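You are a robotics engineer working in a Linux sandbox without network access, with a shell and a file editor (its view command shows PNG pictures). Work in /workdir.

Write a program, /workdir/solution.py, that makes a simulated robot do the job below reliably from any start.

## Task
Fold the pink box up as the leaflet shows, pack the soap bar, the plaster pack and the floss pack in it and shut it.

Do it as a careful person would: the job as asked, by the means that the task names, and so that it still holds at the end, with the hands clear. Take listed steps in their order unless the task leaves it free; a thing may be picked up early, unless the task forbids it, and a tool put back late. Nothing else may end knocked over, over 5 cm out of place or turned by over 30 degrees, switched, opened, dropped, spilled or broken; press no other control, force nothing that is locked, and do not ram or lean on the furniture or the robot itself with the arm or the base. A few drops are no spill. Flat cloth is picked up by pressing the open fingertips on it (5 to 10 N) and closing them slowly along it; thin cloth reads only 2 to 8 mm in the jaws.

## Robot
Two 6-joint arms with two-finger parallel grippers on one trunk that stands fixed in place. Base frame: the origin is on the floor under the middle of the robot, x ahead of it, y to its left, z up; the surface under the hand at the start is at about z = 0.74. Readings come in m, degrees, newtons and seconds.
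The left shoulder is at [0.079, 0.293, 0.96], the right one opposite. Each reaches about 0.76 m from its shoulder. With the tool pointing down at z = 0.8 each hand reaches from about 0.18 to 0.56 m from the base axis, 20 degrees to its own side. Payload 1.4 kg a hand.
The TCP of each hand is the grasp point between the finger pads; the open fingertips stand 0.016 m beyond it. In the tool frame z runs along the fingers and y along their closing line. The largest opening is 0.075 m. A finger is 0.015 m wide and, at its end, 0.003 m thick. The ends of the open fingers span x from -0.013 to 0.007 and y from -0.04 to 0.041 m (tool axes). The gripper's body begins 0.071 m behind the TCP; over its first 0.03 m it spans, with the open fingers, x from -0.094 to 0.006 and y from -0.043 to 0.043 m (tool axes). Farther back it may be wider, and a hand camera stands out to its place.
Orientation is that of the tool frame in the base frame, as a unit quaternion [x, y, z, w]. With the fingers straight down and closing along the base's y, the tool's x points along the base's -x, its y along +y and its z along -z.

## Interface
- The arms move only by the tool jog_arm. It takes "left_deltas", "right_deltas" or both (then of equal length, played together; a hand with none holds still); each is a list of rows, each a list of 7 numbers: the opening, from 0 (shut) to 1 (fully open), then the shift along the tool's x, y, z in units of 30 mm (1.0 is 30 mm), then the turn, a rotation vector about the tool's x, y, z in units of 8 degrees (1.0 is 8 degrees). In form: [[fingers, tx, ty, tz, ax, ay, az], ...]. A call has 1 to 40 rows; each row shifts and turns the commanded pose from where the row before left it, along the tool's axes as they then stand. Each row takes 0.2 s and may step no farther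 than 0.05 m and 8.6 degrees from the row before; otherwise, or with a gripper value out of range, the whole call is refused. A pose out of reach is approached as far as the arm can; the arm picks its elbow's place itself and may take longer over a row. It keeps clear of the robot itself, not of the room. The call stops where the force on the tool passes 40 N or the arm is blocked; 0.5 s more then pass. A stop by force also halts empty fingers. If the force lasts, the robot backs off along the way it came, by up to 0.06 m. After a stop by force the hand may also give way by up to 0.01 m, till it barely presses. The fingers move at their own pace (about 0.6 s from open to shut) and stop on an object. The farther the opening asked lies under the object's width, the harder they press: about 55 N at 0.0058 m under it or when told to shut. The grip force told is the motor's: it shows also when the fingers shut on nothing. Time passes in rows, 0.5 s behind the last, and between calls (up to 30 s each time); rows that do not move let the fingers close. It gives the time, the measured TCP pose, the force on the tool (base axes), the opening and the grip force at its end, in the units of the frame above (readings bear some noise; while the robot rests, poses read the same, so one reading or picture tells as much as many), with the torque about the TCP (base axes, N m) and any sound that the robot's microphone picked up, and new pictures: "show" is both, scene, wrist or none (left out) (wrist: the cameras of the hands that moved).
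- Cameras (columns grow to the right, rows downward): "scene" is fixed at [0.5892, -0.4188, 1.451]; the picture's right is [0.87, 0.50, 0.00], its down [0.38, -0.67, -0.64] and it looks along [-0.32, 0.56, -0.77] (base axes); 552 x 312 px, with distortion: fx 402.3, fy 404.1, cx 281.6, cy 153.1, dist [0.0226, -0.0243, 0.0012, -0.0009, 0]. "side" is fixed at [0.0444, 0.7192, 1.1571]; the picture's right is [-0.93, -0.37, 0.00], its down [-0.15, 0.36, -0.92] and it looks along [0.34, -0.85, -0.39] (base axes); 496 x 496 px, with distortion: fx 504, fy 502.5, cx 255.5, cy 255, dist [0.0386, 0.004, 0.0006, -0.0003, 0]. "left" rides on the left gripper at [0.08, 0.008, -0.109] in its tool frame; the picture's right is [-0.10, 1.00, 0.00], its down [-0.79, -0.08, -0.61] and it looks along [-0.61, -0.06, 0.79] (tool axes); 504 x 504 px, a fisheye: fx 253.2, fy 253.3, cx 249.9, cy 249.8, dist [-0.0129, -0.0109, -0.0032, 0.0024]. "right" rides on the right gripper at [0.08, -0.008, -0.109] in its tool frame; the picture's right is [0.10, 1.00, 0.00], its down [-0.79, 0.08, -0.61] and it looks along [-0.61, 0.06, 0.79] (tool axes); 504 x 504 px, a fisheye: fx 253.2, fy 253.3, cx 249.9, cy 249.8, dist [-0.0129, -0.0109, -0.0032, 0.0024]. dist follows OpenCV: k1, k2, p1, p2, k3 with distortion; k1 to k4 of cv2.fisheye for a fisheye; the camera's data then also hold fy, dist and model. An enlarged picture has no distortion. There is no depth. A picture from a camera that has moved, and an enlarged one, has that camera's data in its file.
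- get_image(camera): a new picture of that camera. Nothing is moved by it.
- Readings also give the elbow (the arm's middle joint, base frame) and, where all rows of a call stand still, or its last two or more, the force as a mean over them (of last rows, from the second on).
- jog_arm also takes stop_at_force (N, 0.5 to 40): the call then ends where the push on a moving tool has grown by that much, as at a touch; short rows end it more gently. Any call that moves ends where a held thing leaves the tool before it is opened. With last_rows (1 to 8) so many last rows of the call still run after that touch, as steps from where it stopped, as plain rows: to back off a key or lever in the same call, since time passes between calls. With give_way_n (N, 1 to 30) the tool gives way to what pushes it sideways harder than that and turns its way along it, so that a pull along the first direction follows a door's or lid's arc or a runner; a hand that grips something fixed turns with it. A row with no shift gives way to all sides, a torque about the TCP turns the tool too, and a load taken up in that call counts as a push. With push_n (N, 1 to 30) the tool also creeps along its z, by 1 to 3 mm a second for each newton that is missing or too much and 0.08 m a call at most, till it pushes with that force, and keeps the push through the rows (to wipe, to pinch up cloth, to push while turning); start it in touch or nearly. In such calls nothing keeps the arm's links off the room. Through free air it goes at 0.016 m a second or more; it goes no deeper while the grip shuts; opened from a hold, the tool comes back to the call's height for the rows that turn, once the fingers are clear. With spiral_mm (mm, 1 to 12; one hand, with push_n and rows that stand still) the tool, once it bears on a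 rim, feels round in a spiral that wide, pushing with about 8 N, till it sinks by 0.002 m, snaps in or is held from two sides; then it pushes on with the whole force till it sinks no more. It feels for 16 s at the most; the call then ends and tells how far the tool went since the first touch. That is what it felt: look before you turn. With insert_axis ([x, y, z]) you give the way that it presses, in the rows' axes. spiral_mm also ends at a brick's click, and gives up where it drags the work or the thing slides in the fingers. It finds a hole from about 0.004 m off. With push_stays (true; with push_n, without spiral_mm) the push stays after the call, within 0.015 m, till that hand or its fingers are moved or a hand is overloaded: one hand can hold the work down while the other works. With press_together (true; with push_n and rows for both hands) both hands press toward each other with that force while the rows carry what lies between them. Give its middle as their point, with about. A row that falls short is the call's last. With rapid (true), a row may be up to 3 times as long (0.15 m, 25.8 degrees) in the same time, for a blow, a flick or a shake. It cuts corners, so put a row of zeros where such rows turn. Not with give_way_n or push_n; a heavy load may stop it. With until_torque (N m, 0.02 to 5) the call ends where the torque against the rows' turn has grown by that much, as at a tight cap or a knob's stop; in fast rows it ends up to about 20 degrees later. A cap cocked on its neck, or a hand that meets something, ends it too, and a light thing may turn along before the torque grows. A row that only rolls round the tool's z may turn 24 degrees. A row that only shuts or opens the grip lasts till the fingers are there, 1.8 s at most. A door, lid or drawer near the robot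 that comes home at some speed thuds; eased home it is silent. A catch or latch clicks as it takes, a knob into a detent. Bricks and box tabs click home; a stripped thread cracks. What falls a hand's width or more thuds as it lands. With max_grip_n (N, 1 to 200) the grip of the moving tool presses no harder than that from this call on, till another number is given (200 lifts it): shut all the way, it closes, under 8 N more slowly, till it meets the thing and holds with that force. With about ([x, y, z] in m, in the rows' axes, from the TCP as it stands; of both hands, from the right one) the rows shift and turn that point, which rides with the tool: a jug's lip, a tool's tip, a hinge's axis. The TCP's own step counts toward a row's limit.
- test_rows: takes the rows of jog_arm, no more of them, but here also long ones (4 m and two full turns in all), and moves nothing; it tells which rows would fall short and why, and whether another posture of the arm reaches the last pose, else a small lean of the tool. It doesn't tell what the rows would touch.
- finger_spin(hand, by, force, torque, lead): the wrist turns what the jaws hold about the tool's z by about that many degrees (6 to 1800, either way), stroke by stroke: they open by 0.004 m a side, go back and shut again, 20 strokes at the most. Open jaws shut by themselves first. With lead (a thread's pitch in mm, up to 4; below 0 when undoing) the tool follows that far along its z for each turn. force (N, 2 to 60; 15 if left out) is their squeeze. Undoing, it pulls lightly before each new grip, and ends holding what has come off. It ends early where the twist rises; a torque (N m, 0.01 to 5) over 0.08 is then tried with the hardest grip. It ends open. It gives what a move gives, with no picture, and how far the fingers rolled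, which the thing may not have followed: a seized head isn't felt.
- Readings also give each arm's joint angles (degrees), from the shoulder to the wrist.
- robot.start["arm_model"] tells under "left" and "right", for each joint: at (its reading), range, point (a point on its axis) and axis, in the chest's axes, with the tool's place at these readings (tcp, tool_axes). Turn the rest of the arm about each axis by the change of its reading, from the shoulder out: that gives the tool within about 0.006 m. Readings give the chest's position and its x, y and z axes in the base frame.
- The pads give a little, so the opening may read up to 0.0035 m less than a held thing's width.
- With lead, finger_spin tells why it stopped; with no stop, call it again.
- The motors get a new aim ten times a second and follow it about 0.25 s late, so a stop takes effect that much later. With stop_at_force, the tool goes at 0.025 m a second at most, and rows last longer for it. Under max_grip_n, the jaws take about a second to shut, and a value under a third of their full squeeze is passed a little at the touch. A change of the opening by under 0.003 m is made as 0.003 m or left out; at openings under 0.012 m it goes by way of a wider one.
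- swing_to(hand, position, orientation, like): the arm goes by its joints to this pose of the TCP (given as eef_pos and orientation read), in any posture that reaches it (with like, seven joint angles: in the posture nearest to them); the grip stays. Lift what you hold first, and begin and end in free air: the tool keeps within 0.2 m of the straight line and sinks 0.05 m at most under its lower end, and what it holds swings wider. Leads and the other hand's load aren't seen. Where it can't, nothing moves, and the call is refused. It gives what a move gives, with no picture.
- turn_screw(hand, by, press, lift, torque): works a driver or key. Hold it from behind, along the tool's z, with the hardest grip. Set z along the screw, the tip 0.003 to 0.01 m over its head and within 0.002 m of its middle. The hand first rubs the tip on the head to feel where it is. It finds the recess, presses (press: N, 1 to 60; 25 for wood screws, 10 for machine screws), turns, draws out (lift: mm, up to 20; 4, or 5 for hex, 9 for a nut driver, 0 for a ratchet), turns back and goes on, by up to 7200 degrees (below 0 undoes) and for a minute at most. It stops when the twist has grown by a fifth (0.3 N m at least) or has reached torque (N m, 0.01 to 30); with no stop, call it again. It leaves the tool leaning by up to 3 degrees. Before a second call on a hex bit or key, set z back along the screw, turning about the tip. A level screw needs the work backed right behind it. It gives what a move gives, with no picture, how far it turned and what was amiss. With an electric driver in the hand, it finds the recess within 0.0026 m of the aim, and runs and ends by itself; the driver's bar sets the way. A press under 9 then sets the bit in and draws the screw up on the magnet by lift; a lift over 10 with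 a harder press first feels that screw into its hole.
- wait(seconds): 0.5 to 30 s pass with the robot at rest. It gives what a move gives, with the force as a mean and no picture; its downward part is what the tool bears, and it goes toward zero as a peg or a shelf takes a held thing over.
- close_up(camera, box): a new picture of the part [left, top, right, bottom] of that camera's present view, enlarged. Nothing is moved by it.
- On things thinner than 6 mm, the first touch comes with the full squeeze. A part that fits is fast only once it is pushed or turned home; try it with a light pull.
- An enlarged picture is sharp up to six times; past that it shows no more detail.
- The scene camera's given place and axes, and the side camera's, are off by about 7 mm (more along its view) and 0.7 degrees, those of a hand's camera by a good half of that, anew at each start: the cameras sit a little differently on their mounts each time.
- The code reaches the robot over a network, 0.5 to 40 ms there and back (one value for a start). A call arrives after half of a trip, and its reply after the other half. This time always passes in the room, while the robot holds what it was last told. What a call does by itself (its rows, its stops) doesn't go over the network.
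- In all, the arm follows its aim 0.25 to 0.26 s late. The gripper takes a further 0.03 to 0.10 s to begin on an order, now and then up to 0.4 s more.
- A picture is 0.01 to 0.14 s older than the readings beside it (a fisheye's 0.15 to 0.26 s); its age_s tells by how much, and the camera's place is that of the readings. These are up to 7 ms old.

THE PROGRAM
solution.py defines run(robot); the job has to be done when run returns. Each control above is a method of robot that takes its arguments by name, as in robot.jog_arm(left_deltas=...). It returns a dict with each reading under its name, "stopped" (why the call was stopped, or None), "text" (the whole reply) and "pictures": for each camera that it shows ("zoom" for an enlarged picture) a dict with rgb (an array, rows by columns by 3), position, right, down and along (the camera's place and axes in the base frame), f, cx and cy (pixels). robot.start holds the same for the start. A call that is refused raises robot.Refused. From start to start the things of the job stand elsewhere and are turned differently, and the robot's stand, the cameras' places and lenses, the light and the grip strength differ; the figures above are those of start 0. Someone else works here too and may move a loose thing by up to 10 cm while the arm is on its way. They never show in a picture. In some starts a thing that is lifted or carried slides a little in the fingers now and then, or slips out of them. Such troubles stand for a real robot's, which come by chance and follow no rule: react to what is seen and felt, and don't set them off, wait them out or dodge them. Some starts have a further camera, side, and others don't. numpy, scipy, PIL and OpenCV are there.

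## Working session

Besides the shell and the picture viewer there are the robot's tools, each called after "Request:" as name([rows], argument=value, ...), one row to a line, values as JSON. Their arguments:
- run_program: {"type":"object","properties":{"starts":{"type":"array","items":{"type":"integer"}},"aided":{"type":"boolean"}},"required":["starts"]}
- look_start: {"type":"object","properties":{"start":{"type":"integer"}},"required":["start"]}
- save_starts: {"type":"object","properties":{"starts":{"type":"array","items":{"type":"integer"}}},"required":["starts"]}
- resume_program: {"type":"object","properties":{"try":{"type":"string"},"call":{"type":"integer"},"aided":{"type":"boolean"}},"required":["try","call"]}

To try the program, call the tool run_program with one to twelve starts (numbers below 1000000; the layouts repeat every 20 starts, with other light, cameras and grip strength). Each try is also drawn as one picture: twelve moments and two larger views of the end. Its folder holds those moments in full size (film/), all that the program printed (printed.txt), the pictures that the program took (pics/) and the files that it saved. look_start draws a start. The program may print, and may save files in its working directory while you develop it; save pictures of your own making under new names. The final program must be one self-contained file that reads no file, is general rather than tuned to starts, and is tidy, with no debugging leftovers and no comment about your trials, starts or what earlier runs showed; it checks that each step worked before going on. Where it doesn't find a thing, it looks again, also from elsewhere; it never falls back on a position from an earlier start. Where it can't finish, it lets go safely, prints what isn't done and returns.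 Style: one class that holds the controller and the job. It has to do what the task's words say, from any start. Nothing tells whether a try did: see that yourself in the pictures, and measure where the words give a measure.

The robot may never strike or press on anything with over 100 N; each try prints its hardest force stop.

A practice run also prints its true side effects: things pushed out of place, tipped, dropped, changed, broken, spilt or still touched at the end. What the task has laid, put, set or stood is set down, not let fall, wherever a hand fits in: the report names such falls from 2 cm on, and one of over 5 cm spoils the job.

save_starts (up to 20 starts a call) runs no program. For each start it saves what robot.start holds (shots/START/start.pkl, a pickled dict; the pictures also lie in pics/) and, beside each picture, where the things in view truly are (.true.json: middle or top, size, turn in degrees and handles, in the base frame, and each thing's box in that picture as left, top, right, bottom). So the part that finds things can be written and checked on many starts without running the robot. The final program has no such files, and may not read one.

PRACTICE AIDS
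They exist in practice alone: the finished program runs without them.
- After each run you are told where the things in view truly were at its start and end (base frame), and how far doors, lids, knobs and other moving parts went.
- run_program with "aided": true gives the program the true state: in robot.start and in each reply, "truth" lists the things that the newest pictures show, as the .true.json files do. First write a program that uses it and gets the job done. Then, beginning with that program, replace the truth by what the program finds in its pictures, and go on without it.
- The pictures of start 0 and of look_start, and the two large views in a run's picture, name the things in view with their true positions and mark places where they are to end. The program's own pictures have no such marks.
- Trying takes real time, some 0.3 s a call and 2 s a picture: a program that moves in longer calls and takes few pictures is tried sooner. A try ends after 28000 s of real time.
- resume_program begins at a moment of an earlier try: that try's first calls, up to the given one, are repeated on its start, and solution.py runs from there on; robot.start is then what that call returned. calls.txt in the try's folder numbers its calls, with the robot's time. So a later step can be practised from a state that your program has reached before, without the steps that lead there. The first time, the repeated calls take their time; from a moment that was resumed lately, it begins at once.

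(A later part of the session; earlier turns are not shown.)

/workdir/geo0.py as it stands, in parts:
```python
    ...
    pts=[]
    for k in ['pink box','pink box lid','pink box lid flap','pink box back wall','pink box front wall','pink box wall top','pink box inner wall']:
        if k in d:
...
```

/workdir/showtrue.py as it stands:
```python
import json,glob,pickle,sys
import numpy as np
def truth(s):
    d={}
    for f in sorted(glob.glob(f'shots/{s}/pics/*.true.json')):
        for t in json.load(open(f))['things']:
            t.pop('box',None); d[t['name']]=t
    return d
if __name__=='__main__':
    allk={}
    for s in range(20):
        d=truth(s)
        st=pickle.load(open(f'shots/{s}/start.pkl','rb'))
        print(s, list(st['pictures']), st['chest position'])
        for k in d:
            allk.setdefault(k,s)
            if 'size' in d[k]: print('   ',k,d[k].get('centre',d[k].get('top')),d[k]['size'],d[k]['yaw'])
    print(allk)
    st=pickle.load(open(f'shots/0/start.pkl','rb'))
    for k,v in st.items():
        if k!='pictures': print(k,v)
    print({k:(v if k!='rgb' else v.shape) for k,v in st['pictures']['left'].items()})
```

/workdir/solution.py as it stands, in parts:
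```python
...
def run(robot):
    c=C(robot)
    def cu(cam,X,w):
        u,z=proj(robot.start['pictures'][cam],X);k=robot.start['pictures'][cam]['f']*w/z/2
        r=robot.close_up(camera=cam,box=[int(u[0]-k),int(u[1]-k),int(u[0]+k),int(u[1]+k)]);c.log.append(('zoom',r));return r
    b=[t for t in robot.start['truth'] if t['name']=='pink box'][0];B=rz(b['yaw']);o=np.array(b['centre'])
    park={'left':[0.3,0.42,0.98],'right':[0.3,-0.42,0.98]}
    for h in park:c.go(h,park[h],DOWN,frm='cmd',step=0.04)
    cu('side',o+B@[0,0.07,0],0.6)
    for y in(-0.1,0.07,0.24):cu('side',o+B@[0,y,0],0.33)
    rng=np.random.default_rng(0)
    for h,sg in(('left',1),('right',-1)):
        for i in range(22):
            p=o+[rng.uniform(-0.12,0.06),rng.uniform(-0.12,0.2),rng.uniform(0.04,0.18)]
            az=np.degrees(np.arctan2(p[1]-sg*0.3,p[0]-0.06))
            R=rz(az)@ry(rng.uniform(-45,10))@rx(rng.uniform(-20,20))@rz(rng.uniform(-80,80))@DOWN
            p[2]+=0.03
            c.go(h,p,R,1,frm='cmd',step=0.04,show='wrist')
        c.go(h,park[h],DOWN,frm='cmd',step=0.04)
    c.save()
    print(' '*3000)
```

```bash
cd /workdir
mkdir -p src && cat > src/00_head.py <<'E'
"""Fold a roll-end postal box from its flat blank, pack three things in it and shut it.

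Box frame: origin in the middle of the base on the table, x toward the right side wall, y toward the lid.
Lengths are in metres and angles in degrees unless a name or a comment says otherwise.
"""
import cv2
import numpy as np
from scipy.ndimage import map_coordinates
from scipy.spatial.transform import Rotation

MM = 0.001
HANDS = ("left", "right")
JOINTS = [0, 1, 3, 4, 5, 6]
OPENING = 0.075
CARD = 3 * MM
UP = np.array([0.0, 0.0, 1.0])


def mirrored(points):
    return [(-x, y) for x, y in reversed(points)]


def symmetric(half):
    return half + mirrored(half)


def blank_panels():
    """Name: (parent, point on the crease, crease direction, outline), in mm on the flat blank."""
    side = [(86.5, -78.3), (135.4, -78.3), (135.4, 78.3), (86.5, 78.3)]
    front_ear = [(89.5, -137.7), (123.2, -137.7), (133.4, -118), (133.4, -78.3), (89.5, -78.3)]
    back_ear = [(89.5, 78.3), (133.4, 78.3), (133.4, 113.7), (123, 133.7), (89.5, 133.7)]
    wing = [(82.2, 136), (92.6, 139.5), (105.3, 151.3), (114.3, 164.6), (122.8, 181.6), (122.8, 260), (82.2, 277.3)]
    inner = [(29.5, -184.2), (32.5, -187.2), (62.5, -187.2), (65.5, -184.2), (80.7, -184.2), (83.5, -137.3)]
    return {
        "base": (None, (0, 0), (1, 0), symmetric([(86.5, -81.6), (86.5, 81.6)])),
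        "right side": ("base", (86.5, 0), (0, -1), side),
        "left side": ("base", (-86.5, 0), (0, 1), mirrored(side)),
        "right front ear": ("right side", (0, -78.3), (-1, 0), front_ear),
        "left front ear": ("left side", (0, -78.3), (-1, 0), mirrored(front_ear)),
        "right back ear": ("right side", (0, 78.3), (1, 0), back_ear),
        "left back ear": ("left side", (0, 78.3), (1, 0), mirrored(back_ear)),
        "front wall": ("base", (0, -81.6), (-1, 0), symmetric([(88, -130.6), (88, -81.6)])),
        "wall top": ("front wall", (0, -130.6), (-1, 0), symmetric([(83.5, -137.3), (83.5, -130.6)])),
        "inner wall": ("wall top", (0, -137.3), (-1, 0), symmetric(inner)),
        "back wall": ("base", (0, 81.6), (1, 0), symmetric([(86.5, 81.6), (86.5, 130.7)])),
        "lid": ("back wall", (0, 130.7), (1, 0), symmetric([(82.2, 130.7), (82.2, 283.6)])),
        "right lid wing": ("lid", (82.2, 0), (0, -1), wing),
        "left lid wing": ("lid", (-82.2, 0), (0, 1), mirrored(wing)),
        "lid flap": ("lid", (0, 283.6), (1, 0), symmetric([(76.7, 283.6), (65.2, 324)])),
    }


PANELS = blank_panels()
CREASES = list(PANELS)[1:]

# Places in the estimator's state: the box, its creases, then the errors of each arm and fixed camera.
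BOX = slice(0, 4)
FOLD = {name: 4 + i for i, name in enumerate(CREASES)}
SHAPE = 4 + len(CREASES)
ARM_PRIOR = {
    "zero": [0.015, 0.015, 0.015, 0.02, 0.02, 0.05],
    "gain": [0.01] * 6,
    "sag": [0.0, 0.0015, 0.0015, 0.008, 0.01, 0.0],
    "play": [0.002, 0.001, 0.001, 0.002, 0.002, 0.003],
    "local": [0.002, 0.002, 0.003, 0.004, 0.004, 0.004],
    "foot": [0.002] * 3 + [0.004] * 3,
    "mount": [0.003] * 3 + [0.005] * 3,
}
ARM_SIZE = 6 * len(ARM_PRIOR)
ARM = {hand: {kind: slice(SHAPE + i * ARM_SIZE + 6 * j, SHAPE + i * ARM_SIZE + 6 * j + 6)
              for j, kind in enumerate(ARM_PRIOR)} for i, hand in enumerate(HANDS)}
FIXED = {name: slice(SHAPE + 2 * ARM_SIZE + 6 * i, SHAPE + 2 * ARM_SIZE + 6 * i + 6)
         for i, name in enumerate(("scene", "side"))}
STATES = SHAPE + 2 * ARM_SIZE + 12


class Failed(Exception):
    """A step of the job could not be done."""


def unit(v):
    return np.asarray(v, float) / np.linalg.norm(v)


def skew(v):
    return np.array([[0, -v[2], v[1]], [v[2], 0, -v[0]], [-v[1], v[0], 0]])


def exp_turn(vector):
    """Rotation matrix of a rotation vector in radians."""
    return cv2.Rodrigues(np.asarray(vector, float))[0]


def log_turn(matrix):
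    return Rotation.from_matrix(matrix).as_rotvec()


def turn(axis, degrees):
    return exp_turn(unit(axis) * np.radians(degrees))


def frame(position, rotation):
    pose = np.eye(4)
    pose[:3, :3], pose[:3, 3] = rotation, position
    return pose


def nudge(six):
    return frame(six[:3], exp_turn(six[3:]))


def carry(pose, points):
    return np.asarray(points, float) @ pose[:3, :3].T + pose[:3, 3]


def between(a, b, share):
    rotation = a[:3, :3] @ exp_turn(share * log_turn(a[:3, :3].T @ b[:3, :3]))
    return frame(a[:3, 3] + share * (b[:3, 3] - a[:3, 3]), rotation)


def gap(a, b):
    """Distance and angle between two poses."""
    return np.linalg.norm(a[:3, 3] - b[:3, 3]), np.degrees(np.linalg.norm(log_turn(a[:3, :3].T @ b[:3, :3])))


def given_camera(picture):
    axes = np.array([picture["right"], picture["down"], picture["along"]]).T
    return frame(picture["position"], Rotation.from_matrix(axes).as_matrix())


def project(picture, camera, points):
    """Pixels of points, for the lens of this picture standing at this pose."""
    x, y, z = np.moveaxis((points - camera[:3, 3]) @ camera[:3, :3], -1, 0)
    k = picture.get("dist")
    if picture.get("model") == "fisheye":
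        radius = np.hypot(x, y) + 1e-12
        angle = np.arctan2(radius, z)
        scale = angle * np.polyval([k[3], k[2], k[1], k[0], 1], np.minimum(angle, 1.2) ** 2) / radius
        x, y = x * scale, y * scale
    else:
        x, y = x / np.maximum(z, MM), y / np.maximum(z, MM)
        if k is not None:
            r2 = np.minimum(x * x + y * y, 1.0)
            scale = np.polyval([k[4], k[1], k[0], 1], r2)
            x, y = (x * scale + 2 * k[2] * x * y + k[3] * (r2 + 2 * x * x),
                    y * scale + 2 * k[3] * x * y + k[2] * (r2 + 2 * y * y))
    return np.stack([picture["cx"] + picture["f"] * x, picture["cy"] + picture.get("fy", picture["f"]) * y], -1)


def sample(image, pixels):
    return map_coordinates(image, [pixels[..., 1], pixels[..., 0]], order=1, cval=np.nan)


def panel_poses(shape):
    """Pose of each panel (mapping flat-blank points to the room) and each crease's point and axis."""
    poses = {"base": frame(shape[:3] + UP * CARD / 2, exp_turn(UP * shape[3]))}
    axes = {}
    for name in CREASES:
        parent, point, direction, _ = PANELS[name]
        point, direction = np.array([*point, 0]) * MM, np.array([*direction, 0.0])
        rotation = exp_turn(direction * shape[FOLD[name]])
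        poses[name] = poses[parent] @ frame(point - rotation @ point, rotation)
        axes[name] = carry(poses[parent], point), poses[parent][:3, :3] @ direction
    return poses, axes


def outline(name):
    return np.array(PANELS[name][3], float) * MM


def on_panel(name, points, margin=0.0):
    """Whether flat-blank points lie on the panel's convex hull, widened by the margin."""
    corners = cv2.convexHull(outline(name).astype(np.float32))[:, 0].astype(float)
    along = np.roll(corners, -1, 0) - corners
    outward = np.c_[along[:, 1], -along[:, 0]] / np.linalg.norm(along, axis=1)[:, None]
    return (points[..., :2] @ outward.T - (corners * outward).sum(1) < margin).all(-1)


def rim_samples(name, step=5 * MM):
    """Points along a panel's outline, their outward normals, and the panel (or "") creased on there."""
    corners = outline(name)
    relatives = [other for other in PANELS if PANELS[other][0] == name or other == PANELS[name][0]]
    points, normals = [], []
    for a, b in zip(corners, np.roll(corners, -1, 0)):
        length = np.linalg.norm(b - a)
        if length > 10 * MM:
            count = max(1, round((length - 5 * MM) / step))
            along = (b - a) / length
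            for distance in 2.5 * MM + (np.arange(count) + 0.5) / count * (length - 5 * MM):
                points.append([*(a + along * distance), 0])
                normals.append([along[1], -along[0], 0])
    points, normals = np.array(points), np.array(normals)
    joined = np.full(len(points), "", object)
    for other in relatives:
        joined[on_panel(other, points + 0.5 * MM * normals)] = other
    return points, normals, joined


RIMS = {name: rim_samples(name) for name in PANELS}


E
cat > src/10_arm.py <<'E'
class BoxPacker:
    """Controller for the two arms, estimator of the box and of the arms' errors, and the job itself."""

    def __init__(self, robot):
        self.robot = robot
        self.reading = robot.start
        self.model = robot.start["arm_model"]
        self.chest = frame(robot.start["chest position"], np.array(robot.start["chest axes"]).T)
        self.command = {hand: self.read_pose(hand) for hand in HANDS}
        self.opening = {hand: 1.0 for hand in HANDS}
        self.joints = {hand: self.read_joints(hand) for hand in HANDS}
        self.slack = {hand: np.zeros(6) for hand in HANDS}
        self.mount = {hand: np.linalg.inv(self.read_pose(hand)) @ given_camera(robot.start["pictures"][hand])
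                      for hand in HANDS}
        self.state = np.zeros(STATES)
        spread = np.zeros(STATES)
        spread[BOX] = 0.01, 0.01, 0.003, 0.03
        for hand in HANDS:
            for kind, values in ARM_PRIOR.items():
                spread[ARM[hand][kind]] = values
        for place in FIXED.values():
            spread[place] = [0.006] * 3 + [0.01] * 3
        self.covariance = np.diag(spread ** 2)

    # ---------------------------------------------------------------- kinematics

    def read_pose(self, hand):
        return frame(self.reading[hand + "_eef_pos"], Rotation.from_quat(self.reading[hand + "_orientation"]).as_matrix())

    def read_joints(self, hand):
        return np.radians(self.reading[hand + "_joint angles"])[JOINTS]

    def forward(self, hand, joints):
        """Tool pose, and a point on and the direction of each joint's axis."""
        model = self.model[hand]
        pose, points, axes = self.chest, [], []
        for angle, j in zip(joints, JOINTS):
            point, axis = np.array(model["point"][j]), unit(model["axis"][j])
            points.append(carry(pose, point))
            axes.append(pose[:3, :3] @ axis)
            rotation = exp_turn(axis * (angle - np.radians(model["at"][j])))
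            pose = pose @ frame(point - rotation @ point, rotation)
        return pose @ frame(model["tcp"], np.array(model["tool_axes"]).T), np.array(points), np.array(axes)

    def inverse(self, hand, pose, seed):
        """Joint angles near the seed that give the pose; None where there are none."""
        joints = np.array(seed)
        for _ in range(25):
            now, points, axes = self.forward(hand, joints)
            miss = np.r_[pose[:3, 3] - now[:3, 3], log_turn(pose[:3, :3] @ now[:3, :3].T)]
            if np.abs(miss).max() < 2e-4:
                return joints
            jacobian = np.vstack([np.cross(axes, now[:3, 3] - points).T, axes.T])
            step = np.linalg.solve(jacobian.T @ jacobian + 1e-5 * np.eye(6), jacobian.T @ miss)
            joints = joints + step * min(1.0, 0.5 / np.abs(step).max())
        return None

    def joint_room(self, hand, joints):
        """Degrees left to the nearest joint limit; the stretched elbow counts as one."""
        if joints is None:
            return -90.0
        low, high = np.array(self.model[hand]["range"], float)[JOINTS].T
        low[2] = max(low[2], 20.0)
        return min((np.degrees(joints) - low).min(), (high - np.degrees(joints)).min())

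    def error_factors(self, hand, joints):
        """What each kind of joint error is multiplied by in this posture."""
        tool, points, axes = self.forward(hand, joints)
        masses = [(1.4, points[1:3].mean(0)), (1.0, points[2:4].mean(0)), (0.45, points[4]), (0.4, points[5]),
                  (0.7, carry(tool, [-0.04, 0, -0.1]))]
        torque = np.array([sum(mass * 9.81 * np.cross(UP, centre - points[j]) @ axes[j]
                               for mass, centre in masses[max(j - 1, 0):]) for j in range(6)])
        middle = np.radians([35, 35, 90, 35, 90, 0])
        return {"zero": np.ones(6), "gain": joints - middle, "sag": torque - [0, 10, 5, 0, 0, 0],
                "play": self.slack[hand], "local": np.ones(6)}

    def true_tool(self, hand, joints, about=None):
        """Where the tool truly is at these joint readings.

        With about (a point in the tool frame) also the derivative of its shift and turn by the state.
        """
        places, factors = ARM[hand], self.error_factors(hand, joints)
        tool, points, axes = self.forward(hand, joints + sum(self.state[places[k]] * f for k, f in factors.items()))
        foot = frame(points[0], np.eye(3))
        tool = foot @ nudge(self.state[places["foot"]]) @ np.linalg.inv(foot) @ tool
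        if about is None:
            return tool
        point = carry(tool, about)
        by_joint = np.vstack([np.cross(axes, point - points).T, axes.T])
        derivative = np.zeros((6, STATES))
        for kind, factor in factors.items():
            derivative[:, places[kind]] = by_joint * factor
        derivative[:, places["foot"]] = np.block([[np.eye(3), -skew(point - points[0])], [np.zeros((3, 3)), np.eye(3)]])
        return tool, derivative

    def tool(self, hand):
        return self.true_tool(hand, self.joints[hand])

    def as_read(self, hand, pose, seed):
        """The reading, and its joint angles, at which the tool truly stands at this pose."""
        aim, joints = pose, seed
        for _ in range(2):
            joints = self.inverse(hand, aim, joints)
            if joints is None:
                return aim, None
            aim = pose @ np.linalg.inv(self.true_tool(hand, joints)) @ self.forward(hand, joints)[0]
        return aim, self.inverse(hand, aim, joints)

    def travelled(self, hand, joints):
        """Note a change of posture: the gears' play goes to one side, and local errors are forgotten."""
        change = joints - self.joints[hand]
        self.joints[hand] = joints
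        self.slack[hand] = np.clip(self.slack[hand] - change / 0.005, -1, 1)
        place, keep = ARM[hand]["local"], np.exp(-np.linalg.norm(change) / 1.0)
        self.state[place] *= keep
        self.covariance[place] *= keep
        self.covariance[:, place] *= keep
        self.covariance[place, place] += np.diag((1 - keep ** 2) * np.square(ARM_PRIOR["local"]))

    # ---------------------------------------------------------------- motion

    def take_reading(self, reply):
        self.reading = reply
        for hand in HANDS:
            joints = self.inverse(hand, self.read_pose(hand), self.read_joints(hand))
            self.travelled(hand, self.read_joints(hand) if joints is None else joints)

    def jog(self, hand, aims, **options):
        """Command a list of poses (as read), one a row. Returns whether all rows ran."""
        for first in range(0, len(aims), 40):
            rows = []
            for aim in aims[first:first + 40]:
                step = np.linalg.inv(self.command[hand]) @ aim
                rows.append([self.opening[hand], *(step[:3, 3] / 0.03), *(np.degrees(log_turn(step[:3, :3])) / 8)])
                self.command[hand] = self.command[hand] @ nudge(np.r_[step[:3, 3], log_turn(step[:3, :3])])
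            reply = self.robot.jog_arm(**{hand + "_deltas": np.array(rows, float).tolist()}, **options)
            self.take_reading(reply)
            if reply["stopped"] or "out of reach" in reply["text"]:
                self.command[hand] = self.read_pose(hand)
                return False
        return True

    def move(self, hand, poses, pace=0.03, **options):
        """Take the tool through true poses along straight lines, by at most pace a row."""
        aims, last, joints = [], self.command[hand], self.joints[hand]
        for pose in poses:
            aim, reached = self.as_read(hand, pose, joints)
            if self.joint_room(hand, reached) < 0.5:
                raise Failed(f"the {hand} arm cannot reach {np.round(pose[:3, 3], 3)}")
            distance, angle = gap(last, aim)
            count = max(1, int(np.ceil(max(distance / pace, angle / 8))))
            aims += [between(last, aim, (i + 1) / count) for i in range(count)]
            last, joints = aim, reached
            self.travelled(hand, joints)
        return self.jog(hand, aims, **options)

    def settle(self, hand, pose, within=0.6 * MM):
        """Work against the joints' friction until the tool rests at the pose."""
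        for _ in range(3):
            miss = pose[:3, 3] - self.tool(hand)[:3, 3]
            if np.linalg.norm(miss) < within:
                return
            self.jog(hand, [frame(np.clip(miss, -5 * MM, 5 * MM), np.eye(3)) @ self.command[hand]])

    def set_opening(self, hand, width, **options):
        self.opening[hand] = float(np.clip(width / OPENING, 0, 1))
        self.jog(hand, [self.command[hand]], **options)

E
cat > src/20_see.py <<'E'
    # ---------------------------------------------------------------- estimation

    def absorb(self, derivative, miss, noise):
        """Kalman update with measurements that miss their prediction by this much."""
        spread = derivative @ self.covariance @ derivative.T + np.diag(np.square(noise) * np.ones(len(miss)))
        gain = np.linalg.solve(spread, derivative @ self.covariance).T
        self.state += gain @ miss
        self.covariance -= gain @ spread @ gain.T

    def camera(self, name, picture):
        """A camera's true pose, and the derivative of its shift and turn by the state."""
        if name in FIXED:
            given, error = given_camera(picture), self.state[FIXED[name]]
            derivative = np.zeros((6, STATES))
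            derivative[:, FIXED[name]] = np.eye(6)
            return frame(given[:3, 3] + error[:3], exp_turn(error[3:]) @ given[:3, :3]), derivative
        mount = self.mount[name] @ nudge(self.state[ARM[name]["mount"]])
        tool, derivative = self.true_tool(name, self.joints[name], about=mount[:3, 3])
        pose = tool @ mount
        derivative[:, ARM[name]["mount"]] = np.kron(np.eye(2), pose[:3, :3])
        return pose, derivative

    def find_fingertips(self, hand, picture):
        """Learn how the hand's camera sits on its mount from where it shows the open fingertips."""
        bright = picture["rgb"].max(-1).astype(np.float32)
        along, across = np.arange(-26, 16, 0.25), np.arange(-18, 18, 0.25)
        place = ARM[hand]["mount"]
        for side in (-1, 1):
            tip = np.array([4.5 * MM, side * (self.reading[hand + "_width"] / 2 + 1.2 * MM), 16.5 * MM])
            mount = self.mount[hand] @ nudge(self.state[place])
            pixel = project(picture, mount, tip)
            ahead = unit(pixel - project(picture, mount, tip + np.array([0, side, -10]) * MM))
            aside = np.array([-ahead[1], ahead[0]])
            patch = sample(bright, pixel + along[:, None, None] * ahead + across[None, :, None] * aside)
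            dark, light = np.percentile(patch, [4, 70])
            labels = cv2.connectedComponents((patch < (dark + light) / 2).astype(np.uint8))[1]
            if light < 1.6 * dark or not labels[0].any():
                continue
            finger = labels == np.bincount(labels[0][labels[0] > 0]).argmax()
            end = np.nonzero(finger.any(1))[0].max()
            near_end = finger[max(end - 12, 0):end - 4]
            if end < 20 or end > len(along) - 4 or near_end.sum(1).max() > 40:
                continue
            seen = pixel + along[end] * ahead + (near_end * across).sum() / near_end.sum() * aside
            derivative = np.zeros((2, STATES))
            derivative[:, place] = np.array([project(picture, mount @ nudge(1e-4 * e), tip) - pixel for e in np.eye(6)]).T / 1e-4
            self.absorb(derivative, seen - pixel, 0.5)

    def visible_rims(self, shape, camera):
        """Sample points on the rims of the panels' faces that the camera sees."""
        poses, _ = panel_poses(shape)
        eye = camera[:3, 3]
        parts = []
        for index, (name, (points, normals, joined)) in enumerate(RIMS.items()):
            facing = np.sign(carry(np.linalg.inv(poses[name]), eye)[2])
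            keep = joined == ""
            parts.append((np.full(keep.sum(), index), points[keep] + facing * CARD / 2 * UP, normals[keep]))
        owner, points, normals = (np.concatenate(column) for column in zip(*parts))
        stack = np.array(list(poses.values()))[owner]
        room = np.einsum("nij,nj->ni", stack[:, :3, :3], points) + stack[:, :3, 3]
        seen = np.ones(len(owner), bool)
        for index, name in enumerate(PANELS):
            back = np.linalg.inv(poses[name])
            local, origin = carry(back, room), carry(back, eye)
            behind = (local[:, 2] * np.sign(origin[2]) < -CARD) & (owner != index)
            share = local[:, 2] / (local[:, 2] - origin[2] + 1e-12)
            seen &= ~(behind & on_panel(name, local + share[:, None] * (origin - local), 1.5 * MM))
        return owner[seen], points[seen], normals[seen]

    @staticmethod
    def rim_pixels(picture, camera, shape, owner, points):
        """Pixels of panel points and their derivative by the camera's pose and the box's shape."""
        poses, axes = panel_poses(shape)
        stack = np.array(list(poses.values()))[owner]
        room = np.einsum("nij,nj->ni", stack[:, :3, :3], points) + stack[:, :3, 3]
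        pixels = project(picture, camera, room)
        by_point = np.stack([project(picture, camera, room + 1e-5 * e) - pixels for e in np.eye(3)], -1) / 1e-5
        motion = np.zeros((len(room), 3, 6 + SHAPE))
        motion[:, :, :3], motion[:, :, 6:9] = -np.eye(3), np.eye(3)
        for k, e in enumerate(np.eye(3)):
            motion[:, :, 3 + k] = -np.cross(e, room - camera[:3, 3])
        motion[:, :, 9] = np.cross(UP, room - shape[:3])
        for index, name in enumerate(PANELS):
            rows = owner == index
            while name != "base":
                motion[rows, :, 6 + FOLD[name]] = np.cross(axes[name][1], room[rows] - axes[name][0])
                name = PANELS[name][0]
        return pixels, by_point @ motion

    @staticmethod
    def match_rims(layers, pixels, normals, reach):
        """Offset along each normal of the step from pink card to something else; nan where none shows."""
        offsets = np.arange(-reach - 4, reach + 4.01, 0.5)
        pinkness, light, redness = (sample(layer, pixels[:, None] + normals[:, None] * offsets[:, None]) for layer in layers)
        fits = (pinkness[:, :-16] > 0.07) & (pinkness[:, 16:] < 0.05) & (light[:, 16:] > 0.65 * light[:, :-16])
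        step = np.nan_to_num(np.where(fits, redness[:, 6:-10] - redness[:, 10:-6], 0))
        rows, best = np.arange(len(step)), step.argmax(1)
        inside = np.clip(best, 1, step.shape[1] - 2)
        a, b, c = (step[rows, inside + k] for k in (-1, 0, 1))
        fine = np.clip(0.5 * (a - c) / np.minimum(a - 2 * b + c, -1e-6), -0.5, 0.5)
        return np.where((b > 8) & (best == inside), offsets[8:-8][inside] + 0.5 * fine, np.nan)

    def fit_picture(self, name, picture):
        """Fit the box's outline to a picture and update the state. Returns how many rim points agreed."""
        rgb = cv2.GaussianBlur(picture["rgb"].astype(np.float32), (0, 0), 0.7)
        redness = rgb[..., 0] - rgb[..., 1]
        layers = redness / (rgb[..., 0] + rgb[..., 1] + 20), rgb.mean(-1), redness
        start, derivative = self.camera(name, picture)
        link = np.vstack([derivative, np.eye(SHAPE, STATES)])
        prior = link @ self.covariance @ link.T + np.diag([0.0003 ** 2] * 3 + [0.001 ** 2] * 3 + [1e-10] * SHAPE)
        firmness = np.linalg.inv(prior)
        change = np.zeros(6 + SHAPE)

        def placed():
            return frame(start[:3, 3] + change[:3], exp_turn(change[3:6]) @ start[:3, :3]), self.state[:SHAPE] + change[6:]

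        for reach in (30, 20, 12, 6, 4, 3):
            camera, shape = placed()
            owner, points, outward = self.visible_rims(shape, camera)
            pixels, _ = self.rim_pixels(picture, camera, shape, owner, points)
            along = self.rim_pixels(picture, camera, shape, owner, points + MM * np.cross(UP, outward))[0] - pixels
            out = self.rim_pixels(picture, camera, shape, owner, points + MM * outward)[0] - pixels
            normals = np.c_[along[:, 1], -along[:, 0]] / (np.linalg.norm(along, axis=1)[:, None] + 1e-9)
            normals *= np.sign((normals * out).sum(1))[:, None]
            found = self.match_rims(layers, pixels, normals, reach)
            good = np.isfinite(found)
            if good.sum() < 20:
                return 0
            owner, points, normals, targets = owner[good], points[good], normals[good], (pixels + found[:, None] * normals)[good]
            for _ in range(4):
                pixels, slope = self.rim_pixels(picture, *placed(), owner, points)
                miss, slope = ((targets - pixels) * normals).sum(1), np.einsum("ni,nij->nj", normals, slope)
                width = max(0.7, reach / 5)
                weight = 1 / (1 + (miss / width) ** 2) / (1.5 * width) ** 2
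                evidence = slope.T @ (slope * weight[:, None])
                change += np.linalg.solve(evidence + firmness, slope.T @ (weight * miss) - firmness @ change)
        gain = self.covariance @ link.T @ firmness
        self.state += gain @ change
        self.covariance -= gain @ (prior - np.linalg.inv(evidence + firmness)) @ gain.T
        self.covariance = (self.covariance + self.covariance.T) / 2
        return int((np.abs(miss) < 1).sum())

    def look(self, name):
        picture = self.robot.get_image(camera=name)["pictures"][name]
        self.fit_picture(name, picture)
        return picture

    def box(self):
        return frame(self.state[:3], exp_turn(UP * self.state[3]))

E
cat > dev/harness.py <<'E'

import pickle, time
np.set_printoptions(precision=1, suppress=True, linewidth=190)
X,Y=np.eye(3)[:2]
DOWN=np.diag([-1.,1,-1])
SHORT={'right side':'RS','left side':'LS','right front ear':'RF','left front ear':'LF','right back ear':'RB','left back ear':'LB','front wall':'FW','wall top':'WT','inner wall':'IW','back wall':'BW','lid':'LID','right lid wing':'RW','left lid wing':'LW','lid flap':'FL'}
class Dev(BoxPacker):
    def truth(s,r=None):
        return {t['name'].replace('pink box ',''):t for t in (r or s.reading).get('truth',[])}
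    def say(s,tag,h=None):
        t=s.truth();b=t.get('pink box')
        o='%5.1f %s:'%(s.reading['time'],tag)
        if h:
            T=np.linalg.inv(s.box())@s.tool(h);o+=' tcp%s F%s cmd-rd%s'%(T[:3,3]*1000,np.array(s.reading[h+'_force']),(s.command[h][:3,3]-s.read_pose(h)[:3,3])*1000)
        if b:o+=' box%s %s t%s'%(b['centre'],b['yaw'],b['tilt'])
        o+=' '+' '.join('%s%.0f'%(SHORT[k],t[k]['now']) for k in SHORT if k in t and abs(t[k]['now'])>0.5)
        ex=[l for l in s.reading['text'].split('\n') if not l.startswith(('left_','right_','chest','time','stops so','left joints','right joints'))]
        print(o,*ex)
    def box_from_truth(s):
        t=s.truth(s.robot.start)['pink box'];s.state[:4]=t['centre'][0],t['centre'][1],0.74,np.radians(t['yaw'])
    def zoom(s,cam,P,w):
        p=s.robot.start['pictures'][cam] if cam in s.robot.start['pictures'] else s.pics[cam]
        c=given_camera(p);u=project(p,c,np.array(P));k=p['f']*w/((P-c[:3,3])@c[:3,2])/2;H,W=p['rgb'].shape[:2];ky=k*H/W
        r=s.robot.close_up(camera=cam,box=[int(max(0,u[0]-k)),int(max(0,u[1]-ky)),int(min(W,u[0]+k)),int(min(H,u[1]+ky))]);return r
    def at(s,p,R,tip=(0,0,0)):
        return s.box()@frame(np.array(p)*MM-R@np.array(tip)*MM,R)
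    def calibrate(s):
        park={h:frame([0.33,sg*0.3,0.93],DOWN) for h,sg in(('left',1),('right',-1))}
        for h in HANDS:s.move(h,[park[h]],0.045)
        for h,sg in(('left',1),('right',-1)):
            for i,(x,y,z,yaw,lean) in enumerate([(20,sg*30,120,-sg*40,0),(0,sg*60,70,-sg*90,-25),(-50,-sg*20,70,-sg*90,-20),(70,0,70,-sg*90,-20),(0,sg*40,80,0,0)]):
                s.move(h,[s.at([x,y,z],turn(UP,yaw)@turn(Y,lean)@DOWN)],0.045)
                a=s.tool(h);p=s.robot.get_image(camera=h)['pictures'][h]
                if i<3:s.find_fingertips(h,p)
                n=s.fit_picture(h,p);print(h,n,'shift',(s.tool(h)-a)[:3,3]*1000,'box',s.state[:3]*1000,np.degrees(s.state[3]).round(2),'mount',s.state[ARM[h]['mount']]*1000)
            s.move(h,[park[h]],0.045)
E
cat > mk.sh <<'E'
#!/bin/bash
cd /workdir
if [ -n "$1" ]; then cat src/*.py dev/harness.py $1 > solution.py; echo "
_run=run
def run(robot):
    try: _run(robot)
    finally: print(' '*2600)" >> solution.py; else cat src/*.py > solution.py; fi
python3 -c "import solution"
E
chmod +x mk.sh
cat > dev/e3.py <<'E'
def run(robot):
    s=Dev(robot);s.box_from_truth();s.calibrate()
    B,F='left','right'
    RB=turn(UP,-90)@turn(Y,-30)@DOWN
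    tip=(6,0,16)
    s.move(B,[s.at([0,55,40],RB,tip),s.at([0,55,10],RB,tip)]);s.look(B)
    for z in (6,4,2,0,-2,-4,-6,-8):
        s.move(B,[s.at([0,55,z],RB,tip)]);s.say('hold%d'%z,B)
    RF=turn(Y,15)@turn(UP,90)@turn(Y,-25)@DOWN
    sg=np.sign((RF@Y)[0]);tip=(6,sg*37.5,16)
    s.move(F,[s.at([141,-40,60],RF,tip),s.at([141,-40,10],RF,tip)]);s.look(F);robot.get_image(camera='scene')
    for z in (4,2,1,0,-1):
        s.move(F,[s.at([141,-40,z],RF,tip)]);s.say('down%d'%z,F)
    robot.get_image(camera=F)
    for x in (138,136,134,132,130):
        s.move(F,[s.at([x,-40,0],RF,tip)]);s.say('in%d'%x,F)
    for a in (5,10,20,30,40,50,60):
        s.move(F,[s.at([86.5+44*np.cos(np.radians(a)),-40,1+44*np.sin(np.radians(a))],RF,tip)],0.003,show='scene' if a in(5,60) else 'none');s.say('arc%d'%a,F)
    robot.get_image(camera=F)
    s.move(F,[s.at([150,-40,45],RF,tip)],0.01,show='scene');s.say('off',F)
    s.take_reading(robot.wait(seconds=3));s.say('wait',F)
E
./mk.sh dev/e3.py
```

```text
(no output)
```

Request:
run_program(starts=[9], aided=true)

```text
start 9: the program crashed; ended at 3 s after 2 calls; force stops 0; side effects: none; picture: runs/005_start9/film.png
truly, at the start (base frame, m): pink box middle [0.413, -0.05, 0.741], turned 0.0 degrees; soap bar middle [0.602, 0.194, 0.75], turned -98.0 degrees; pink box inside top [0.413, -0.048, 0.743], turned 0.0 degrees; plaster pack middle [0.596, 0.064, 0.749], turned -96.0 degrees; floss pack middle [0.607, -0.034, 0.749], turned -93.0 degrees; pink box left lid wing middle [0.312, 0.16, 0.741], turned to 0.0 degrees (shut 90.0, open 0.0); pink box left side middle [0.302, -0.05, 0.741], turned to 0.0 degrees (shut 90.0, open 0.0); pink box lid middle [0.413, 0.157, 0.741], turned to 0.0 degrees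 (shut 90.0, open 0.0); pink box left front ear middle [0.302, -0.158, 0.741], turned to -0.0 degrees (shut 90.0, open 0.0); pink box lid flap middle [0.412, 0.254, 0.741], turned to 0.0 degrees (shut 90.0, open 0.0); pink box front wall middle [0.413, -0.156, 0.741], turned to -0.0 degrees (shut 90.0, open 0.0); pink box back wall middle [0.413, 0.056, 0.741], turned to -0.0 degrees (shut 90.0, open 0.0); pink box left back ear middle [0.302, 0.056, 0.741], turned to 0.0 degrees (shut 90.0, open 0.0); pink box wall top middle [0.413, -0.184, 0.741], turned to -0.0 degrees (shut 90.0, open 0.0); pink box inner wall middle [0.413, -0.212, 0.741], turned to 0.0 degrees (shut 90.0, open 0.0); pink box right lid wing middle [0.513, 0.161, 0.741], turned to 0.0 degrees (shut 90.0, open 0.0)
truly, at the end (base frame, m): pink box middle [0.413, -0.05, 0.741], turned 0.0 degrees; soap bar middle [0.602, 0.194, 0.75], turned -98.0 degrees; pink box inside top [0.413, -0.048, 0.743], turned 0.0 degrees; plaster pack middle [0.596, 0.064, 0.749], turned -96.0 degrees; floss pack middle [0.607, -0.034, 0.749], turned -93.0 degrees; thread guard middle [0.337, -0.387, 0.762], turned 0.0 degrees; thread guard middle [0.423, -0.387, 0.756], turned 0.0 degrees; pink box lid flap middle [0.412, 0.254, 0.741], turned to 0.0 degrees (shut 90.0, open 0.0); pink box inner wall middle [0.413, -0.212, 0.741], turned to 0.0 degrees (shut 90.0, open 0.0); guard board middle [0.38, -0.43, 0.752], turned -90.0 degrees; pink box wall top middle [0.413, -0.184, 0.741], turned to -0.0 degrees (shut 90.0, open 0.0); pink box left lid wing middle [0.312, 0.16, 0.741], turned to 0.0 degrees (shut 90.0, open 0.0); pink box left front ear middle [0.302, -0.158, 0.741], turned to -0.0 degrees (shut 90.0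, open 0.0); thread guard middle [0.337, -0.473, 0.762], turned 0.0 degrees; pink box front wall middle [0.413, -0.156, 0.741], turned to -0.0 degrees (shut 90.0, open 0.0); pink box lid middle [0.413, 0.157, 0.741], turned to 0.0 degrees (shut 90.0, open 0.0)
truly, parts that move: pink box left lid wing turns from 90 (shut) to 0 (open) degrees: 0 at the start, 0 to 0 on the way, 0 at the end; pink box left side turns from 90 (shut) to 0 (open) degrees: 0 at the start, 0 to 0 on the way, 0 at the end; pink box lid turns from 90 (shut) to 0 (open) degrees: 0 at the start, 0 to 0 on the way, 0 at the end; pink box left front ear turns from 90 (shut) to 0 (open) degrees: -0 at the start, -0 to -0 on the way, -0 at the end; pink box lid flap turns from 90 (shut) to 0 (open) degrees: 0 at the start, 0 to 0 on the way, 0 at the end; pink box front wall turns from 90 (shut) to 0 (open) degrees: -0 at the start, -0 to -0 on the way, -0 at the end; pink box back wall turns from 90 (shut) to 0 (open) degrees: -0 at the start, -0 to -0 on the way, -0 at the end; pink box left back ear turns from 90 (shut) to 0 (open) degrees: 0 at the start, 0 to 0 on the way, 0 at the end
                                                                                                                                                                                                                                                                                                                                                                                                                                                                                                                                                                                                                                                                                                                                                                                                                                                                                                                                                                                                                                                                                                                                                                                                                                                                 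                                                                                                                                                                                                                                                                                                                                                                                                                                                                     
Traceback (most recent call last):
  File "solution.py", line 580, in run
    try: _run(robot)
         ~~~~^^^^^^^
  File "solution.py", line 557, in run
    s=Dev(robot);s.box_from_truth();s.calibrate()
                                    ~~~~~~~~~~~^^
  File "solution.py", line 551, in calibrate
    s.move(h,[s.at([x,y,z],turn(UP,yaw)@turn(Y,lean)@DOWN)],0.045)
    ~~~~~~^^^^^^^^^^^^^^^^^^^^^^^^^^^^^^^^^^^^^^^^^^^^^^^^^^^^^^^^
  File "solution.py", line 350, in move
    raise Failed(f"the {hand} arm cannot reach {np.round(pose[:3, 3], 3)}")
<run_path>.Failed: the left arm cannot reach [ 0.4 -0.   0.9]
```

```bash
cd /workdir && cat > last.sh <<'E'
#!/bin/bash
d=$(ls -d /workdir/runs/* | tail -1); echo $d $(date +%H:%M); grep -av '^ *$' $d/printed.txt | cut -c1-${2:-260} | tail -${1:-100}
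E
chmod +x last.sh; ./last.sh
```

```text
/workdir/runs/005_start9 18:05
Traceback (most recent call last):
  File "solution.py", line 580, in run
    try: _run(robot)
         ~~~~^^^^^^^
  File "solution.py", line 557, in run
    s=Dev(robot);s.box_from_truth();s.calibrate()
                                    ~~~~~~~~~~~^^
  File "solution.py", line 551, in calibrate
    s.move(h,[s.at([x,y,z],turn(UP,yaw)@turn(Y,lean)@DOWN)],0.045)
    ~~~~~~^^^^^^^^^^^^^^^^^^^^^^^^^^^^^^^^^^^^^^^^^^^^^^^^^^^^^^^^
  File "solution.py", line 350, in move
    raise Failed(f"the {hand} arm cannot reach {np.round(pose[:3, 3], 3)}")
<run_path>.Failed: the left arm cannot reach [ 0.4 -0.   0.9]
```

```bash
cd /workdir && cat > mock.py <<'E'
import pickle,sys,json,glob,numpy as np
from scipy.spatial.transform import Rotation as Rot
from showtrue import truth
class Mock:
    class Refused(Exception): pass
    def __init__(s,n):
        s.start=pickle.load(open(f'/workdir/shots/{n}/start.pkl','rb'));s.start['truth']=list(truth(n).values());s.r=dict(s.start);s.t=0;s.trace=[]
    def bind(s,job): s.job=job;s.P={h:job.read_pose(h) for h in('left','right')};s.q={h:job.read_joints(h) for h in s.P}
    def jog_arm(s,left_deltas=None,right_deltas=None,**k):
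        import solution as S
        r=dict(s.r);r['pictures']={}
        for h,rows in(('left',left_deltas),('right',right_deltas)):
            for w in rows or []:
                assert np.linalg.norm(w[1:4])*.03<=0.05 and np.linalg.norm(w[4:])*8<=8.6,w
                s.P[h]=s.P[h]@S.nudge(np.r_[np.array(w[1:4])*.03,np.radians(w[4:])*8]);q=s.job.inverse(h,s.P[h],s.q[h])
                if s.job.joint_room(h,q)<0: print('MOCK: limit',h,s.P[h][:3,3]*1000,None if q is None else np.degrees(q))
                if q is not None:s.q[h]=q
                r[h+'_width']=w[0]*.075;s.t+=.2;s.trace.append((h,s.P[h].copy(),w[0]*.075))
            r[h+'_eef_pos']=s.P[h][:3,3].tolist();r[h+'_orientation']=Rot.from_matrix(s.P[h][:3,:3]).as_quat().tolist();r[h+'_joint angles']=np.insert(np.degrees(s.q[h]),2,0).tolist()
        s.t+=.5;r['time']=s.t;s.r=r;return r
    def wait(s,seconds): s.t+=seconds;return s.r
    def get_image(s,camera):
        p=dict(s.start['pictures'][camera]);p['rgb']=p['rgb']*0+100;return {'pictures':{camera:p},'text':'','stopped':None}
    def close_up(s,camera,box): return {'pictures':{'zoom':s.get_image(camera)['pictures'][camera]}}
def job(n,cls='Dev'):
    import solution as S
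    m=Mock(n);j=getattr(S,cls)(m);m.bind(j);return j
if __name__=='__main__':
    import solution as S
    m=Mock(int(sys.argv[1]));init=S.BoxPacker.__init__
    def i2(self,robot): init(self,robot);robot.bind(self)
    S.BoxPacker.__init__=i2
    S.run(m);print('mock time',m.t)
E
python3 - <<'E'
from mock import *
from solution import *
j=job(9)
for z in (0.745,0.80,0.86,0.95):
  out=[]
  for r in np.arange(0.25,0.72,0.05):
    ok=[]
    for lean in range(-60,91,5):
        R=turn(Y,-lean)@DOWN;q=j.inverse('left',frame([0.06+r,0.3,z]-R@[0,0,.016],R),np.radians([0,30,90,50-lean/2,90,0]))
        if j.joint_room('left',q)>2: ok.append(lean)
    out.append('%.2f:%s'%(r,(min(ok),max(ok)) if ok else None))
  print(z,*out)
E
```

```text
0.745 0.25:(-45, 40) 0.30:(-35, 55) 0.35:(-25, 60) 0.40:(-15, 65) 0.45:(-5, 70) 0.50:(5, 75) 0.55:(15, 80) 0.60:(25, 85) 0.65:(40, 90) 0.70:(50, 90)
0.8 0.25:(-40, 45) 0.30:(-30, 55) 0.35:(-25, 65) 0.40:(-15, 70) 0.45:(-5, 75) 0.50:(5, 80) 0.55:(20, 85) 0.60:(30, 90) 0.65:(40, 90) 0.70:(50, 90)
0.86 0.25:(-30, 55) 0.30:(-25, 60) 0.35:(-15, 75) 0.40:(-10, 75) 0.45:(0, 80) 0.50:(10, 85) 0.55:(20, 90) 0.60:(30, 90) 0.65:(40, 90) 0.70:(55, 90)
0.95 0.25:(-10, 75) 0.30:(-10, 75) 0.35:(-5, 85) 0.40:(5, 90) 0.45:(10, 90) 0.50:(20, 90) 0.55:(30, 90) 0.60:(40, 90) 0.65:(50, 90) 0.70:(60, 90)
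```

```bash
cd /workdir
python3 - <<'E'
import re
s=open('dev/harness.py').read()
s=s.replace("[(20,sg*30,120,-sg*40,0),(0,sg*60,70,-sg*90,-25),(-50,-sg*20,70,-sg*90,-20),(70,0,70,-sg*90,-20),(0,sg*40,80,0,0)]","[(20,sg*30,120,-sg*40,-15),(0,sg*60,70,-sg*90,-25),(-50,-sg*20,70,-sg*90,-20),(70,0,70,-sg*80,-30),(0,sg*40,80,0,-10)]")
open('dev/harness.py','w').write(s)
s=open('dev/e3.py').read()
s=s.replace("RF=turn(Y,15)@turn(UP,90)@turn(Y,-25)@DOWN","RF=turn(Y,8)@turn(UP,90)@turn(Y,-30)@DOWN").replace("[141,-40,60]","[141,-40,30]")
open('dev/e3.py','w').write(s)
E
./mk.sh dev/e3.py && python3 mock.py 5 | cut -c1-150 | tail -5
```

```text
 50.1 arc60: tcp[ 73.7 -42.8  61. ] F[ 0.1  0.  -0.6] cmd-rd[0. 0. 0.] box[0.329, -0.015, 0.741] 7.0 t0 
 51.6 off: tcp[115.  -42.9  66.9] F[ 0.1  0.  -0.6] cmd-rd[0. 0. 0.] box[0.329, -0.015, 0.741] 7.0 t0 
 51.6 wait: tcp[115.  -42.9  66.9] F[ 0.1  0.  -0.6] cmd-rd[0. 0. 0.] box[0.329, -0.015, 0.741] 7.0 t0 
                                                                                                                                                      
mock time 54.60000000000009
```

Request:
run_program(starts=[5], aided=true)

```text
start 5: the program ran to its end; ended at 59 s after 58 calls; force stops 0; side effects: postbox is still touched; picture: runs/006_start5/film.png
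truly, at the start (base frame, m): pink box middle [0.329, -0.015, 0.741], turned 7.0 degrees; soap bar middle [0.549, 0.208, 0.75], turned 98.0 degrees; pink box inside top [0.329, -0.014, 0.743], turned 7.0 degrees; plaster pack middle [0.529, 0.059, 0.749], turned -75.0 degrees; floss pack middle [0.548, -0.097, 0.749], turned -102.0 degrees; pink box front wall middle [0.342, -0.121, 0.741], turned to -0.0 degrees (shut 90.0, open 0.0); pink box wall top middle [0.345, -0.149, 0.741], turned to -0.0 degrees (shut 90.0, open 0.0); pink box inner wall middle [0.349, -0.176, 0.741], turned to 0.0 degrees (shut 90.0, open 0.0); pink box left front ear middle [0.232, -0.136, 0.741], turned to -0.0 degrees (shut 90.0, open 0.0); pink box left side middle [0.219, -0.029, 0.741], turned to 0.0 degrees (shut 90.0, open 0.0); pink box right front ear middle [0.452, -0.109, 0.741], turned to -0.0 degrees (shut 90.0, open 0.0); pink box right side middle [0.439, -0.002, 0.741], turned to 0.0 degrees (shut 90.0, open 0.0); pink box back wall middle [0.316, 0.09, 0.741], turned to -0.0 degrees (shut 90.0, open 0.0); pink box lid middle [0.304, 0.19, 0.741], turned to 0.0 degrees (shut 90.0, open 0.0); pink box left back ear middle [0.206, 0.076, 0.741], turned to 0.0 degrees (shut 90.0, open 0.0); pink box left lid wing middle [0.203, 0.181, 0.741], turned to 0.0 degrees (shut 90.0, open 0.0)
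truly, at the end (base frame, m): pink box middle [0.33, -0.017, 0.741], turned 7.0 degrees; soap bar middle [0.549, 0.208, 0.75], turned 98.0 degrees; pink box inside top [0.33, -0.015, 0.743], turned 7.0 degrees; plaster pack middle [0.529, 0.059, 0.749], turned -75.0 degrees; floss pack middle [0.548, -0.097, 0.749], turned -102.0 degrees; pink box back wall middle [0.317, 0.089, 0.741], turned to 0.0 degrees (shut 90.0, open 0.0); pink box right side middle [0.44, -0.003, 0.742], turned to 1.1 degrees (shut 90.0, open 0.0); pink box right front ear middle [0.453, -0.11, 0.742], turned to -0.0 degrees (shut 90.0, open 0.0); pink box right back ear middle [0.427, 0.102, 0.742], turned to 0.0 degrees (shut 90.0, open 0.0); pink box left back ear middle [0.207, 0.075, 0.742], turned to 0.0 degrees (shut 90.0, open 0.0); pink box left side middle [0.219, -0.03, 0.742], turned to 0.0 degrees (shut 90.0, open 0.0); pink box front wall middle [0.343, -0.122, 0.742], turned to -0.0 degrees (shut 90.0, open 0.0); pink box lid middle [0.304, 0.189, 0.741], turned to -0.0 degrees (shut 90.0, open 0.0); pink box wall top middle [0.346, -0.15, 0.742], turned to -0.0 degrees (shut 90.0, open 0.0); pink box inner wall middle [0.35, -0.177, 0.742], turned to -0.0 degrees (shut 90.0, open 0.0); pink box right lid wing middle [0.404, 0.205, 0.741], turned to 0.0 degrees (shut 90.0, open 0.0)
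truly, parts that move: pink box front wall turns from 90 (shut) to 0 (open) degrees: -0 at the start, -0 to -0 on the way, -0 at the end; pink box wall top turns from 90 (shut) to 0 (open) degrees: -0 at the start, -0 to -0 on the way, -0 at the end; pink box inner wall turns from 90 (shut) to 0 (open) degrees: 0 at the start, 0 to 0 on the way, -0 at the end; pink box left front ear turns from 90 (shut) to 0 (open) degrees: -0 at the start, -0 to -0 on the way, -0 at the end; pink box left side turns from 90 (shut) to 0 (open) degrees: 0 at the start, 0 to 0 on the way, 0 at the end; pink box right front ear turns from 90 (shut) to 0 (open) degrees: -0 at the start, -0 to -0 on the way, -0 at the end; pink box right side turns from 90 (shut) to 0 (open) degrees: 0 at the start, 0 to 1.1 on the way, 1.1 at the end; pink box back wall turns from 90 (shut) to 0 (open) degrees: -0 at the start, -0 to -0 on the way, 0 at the end
```

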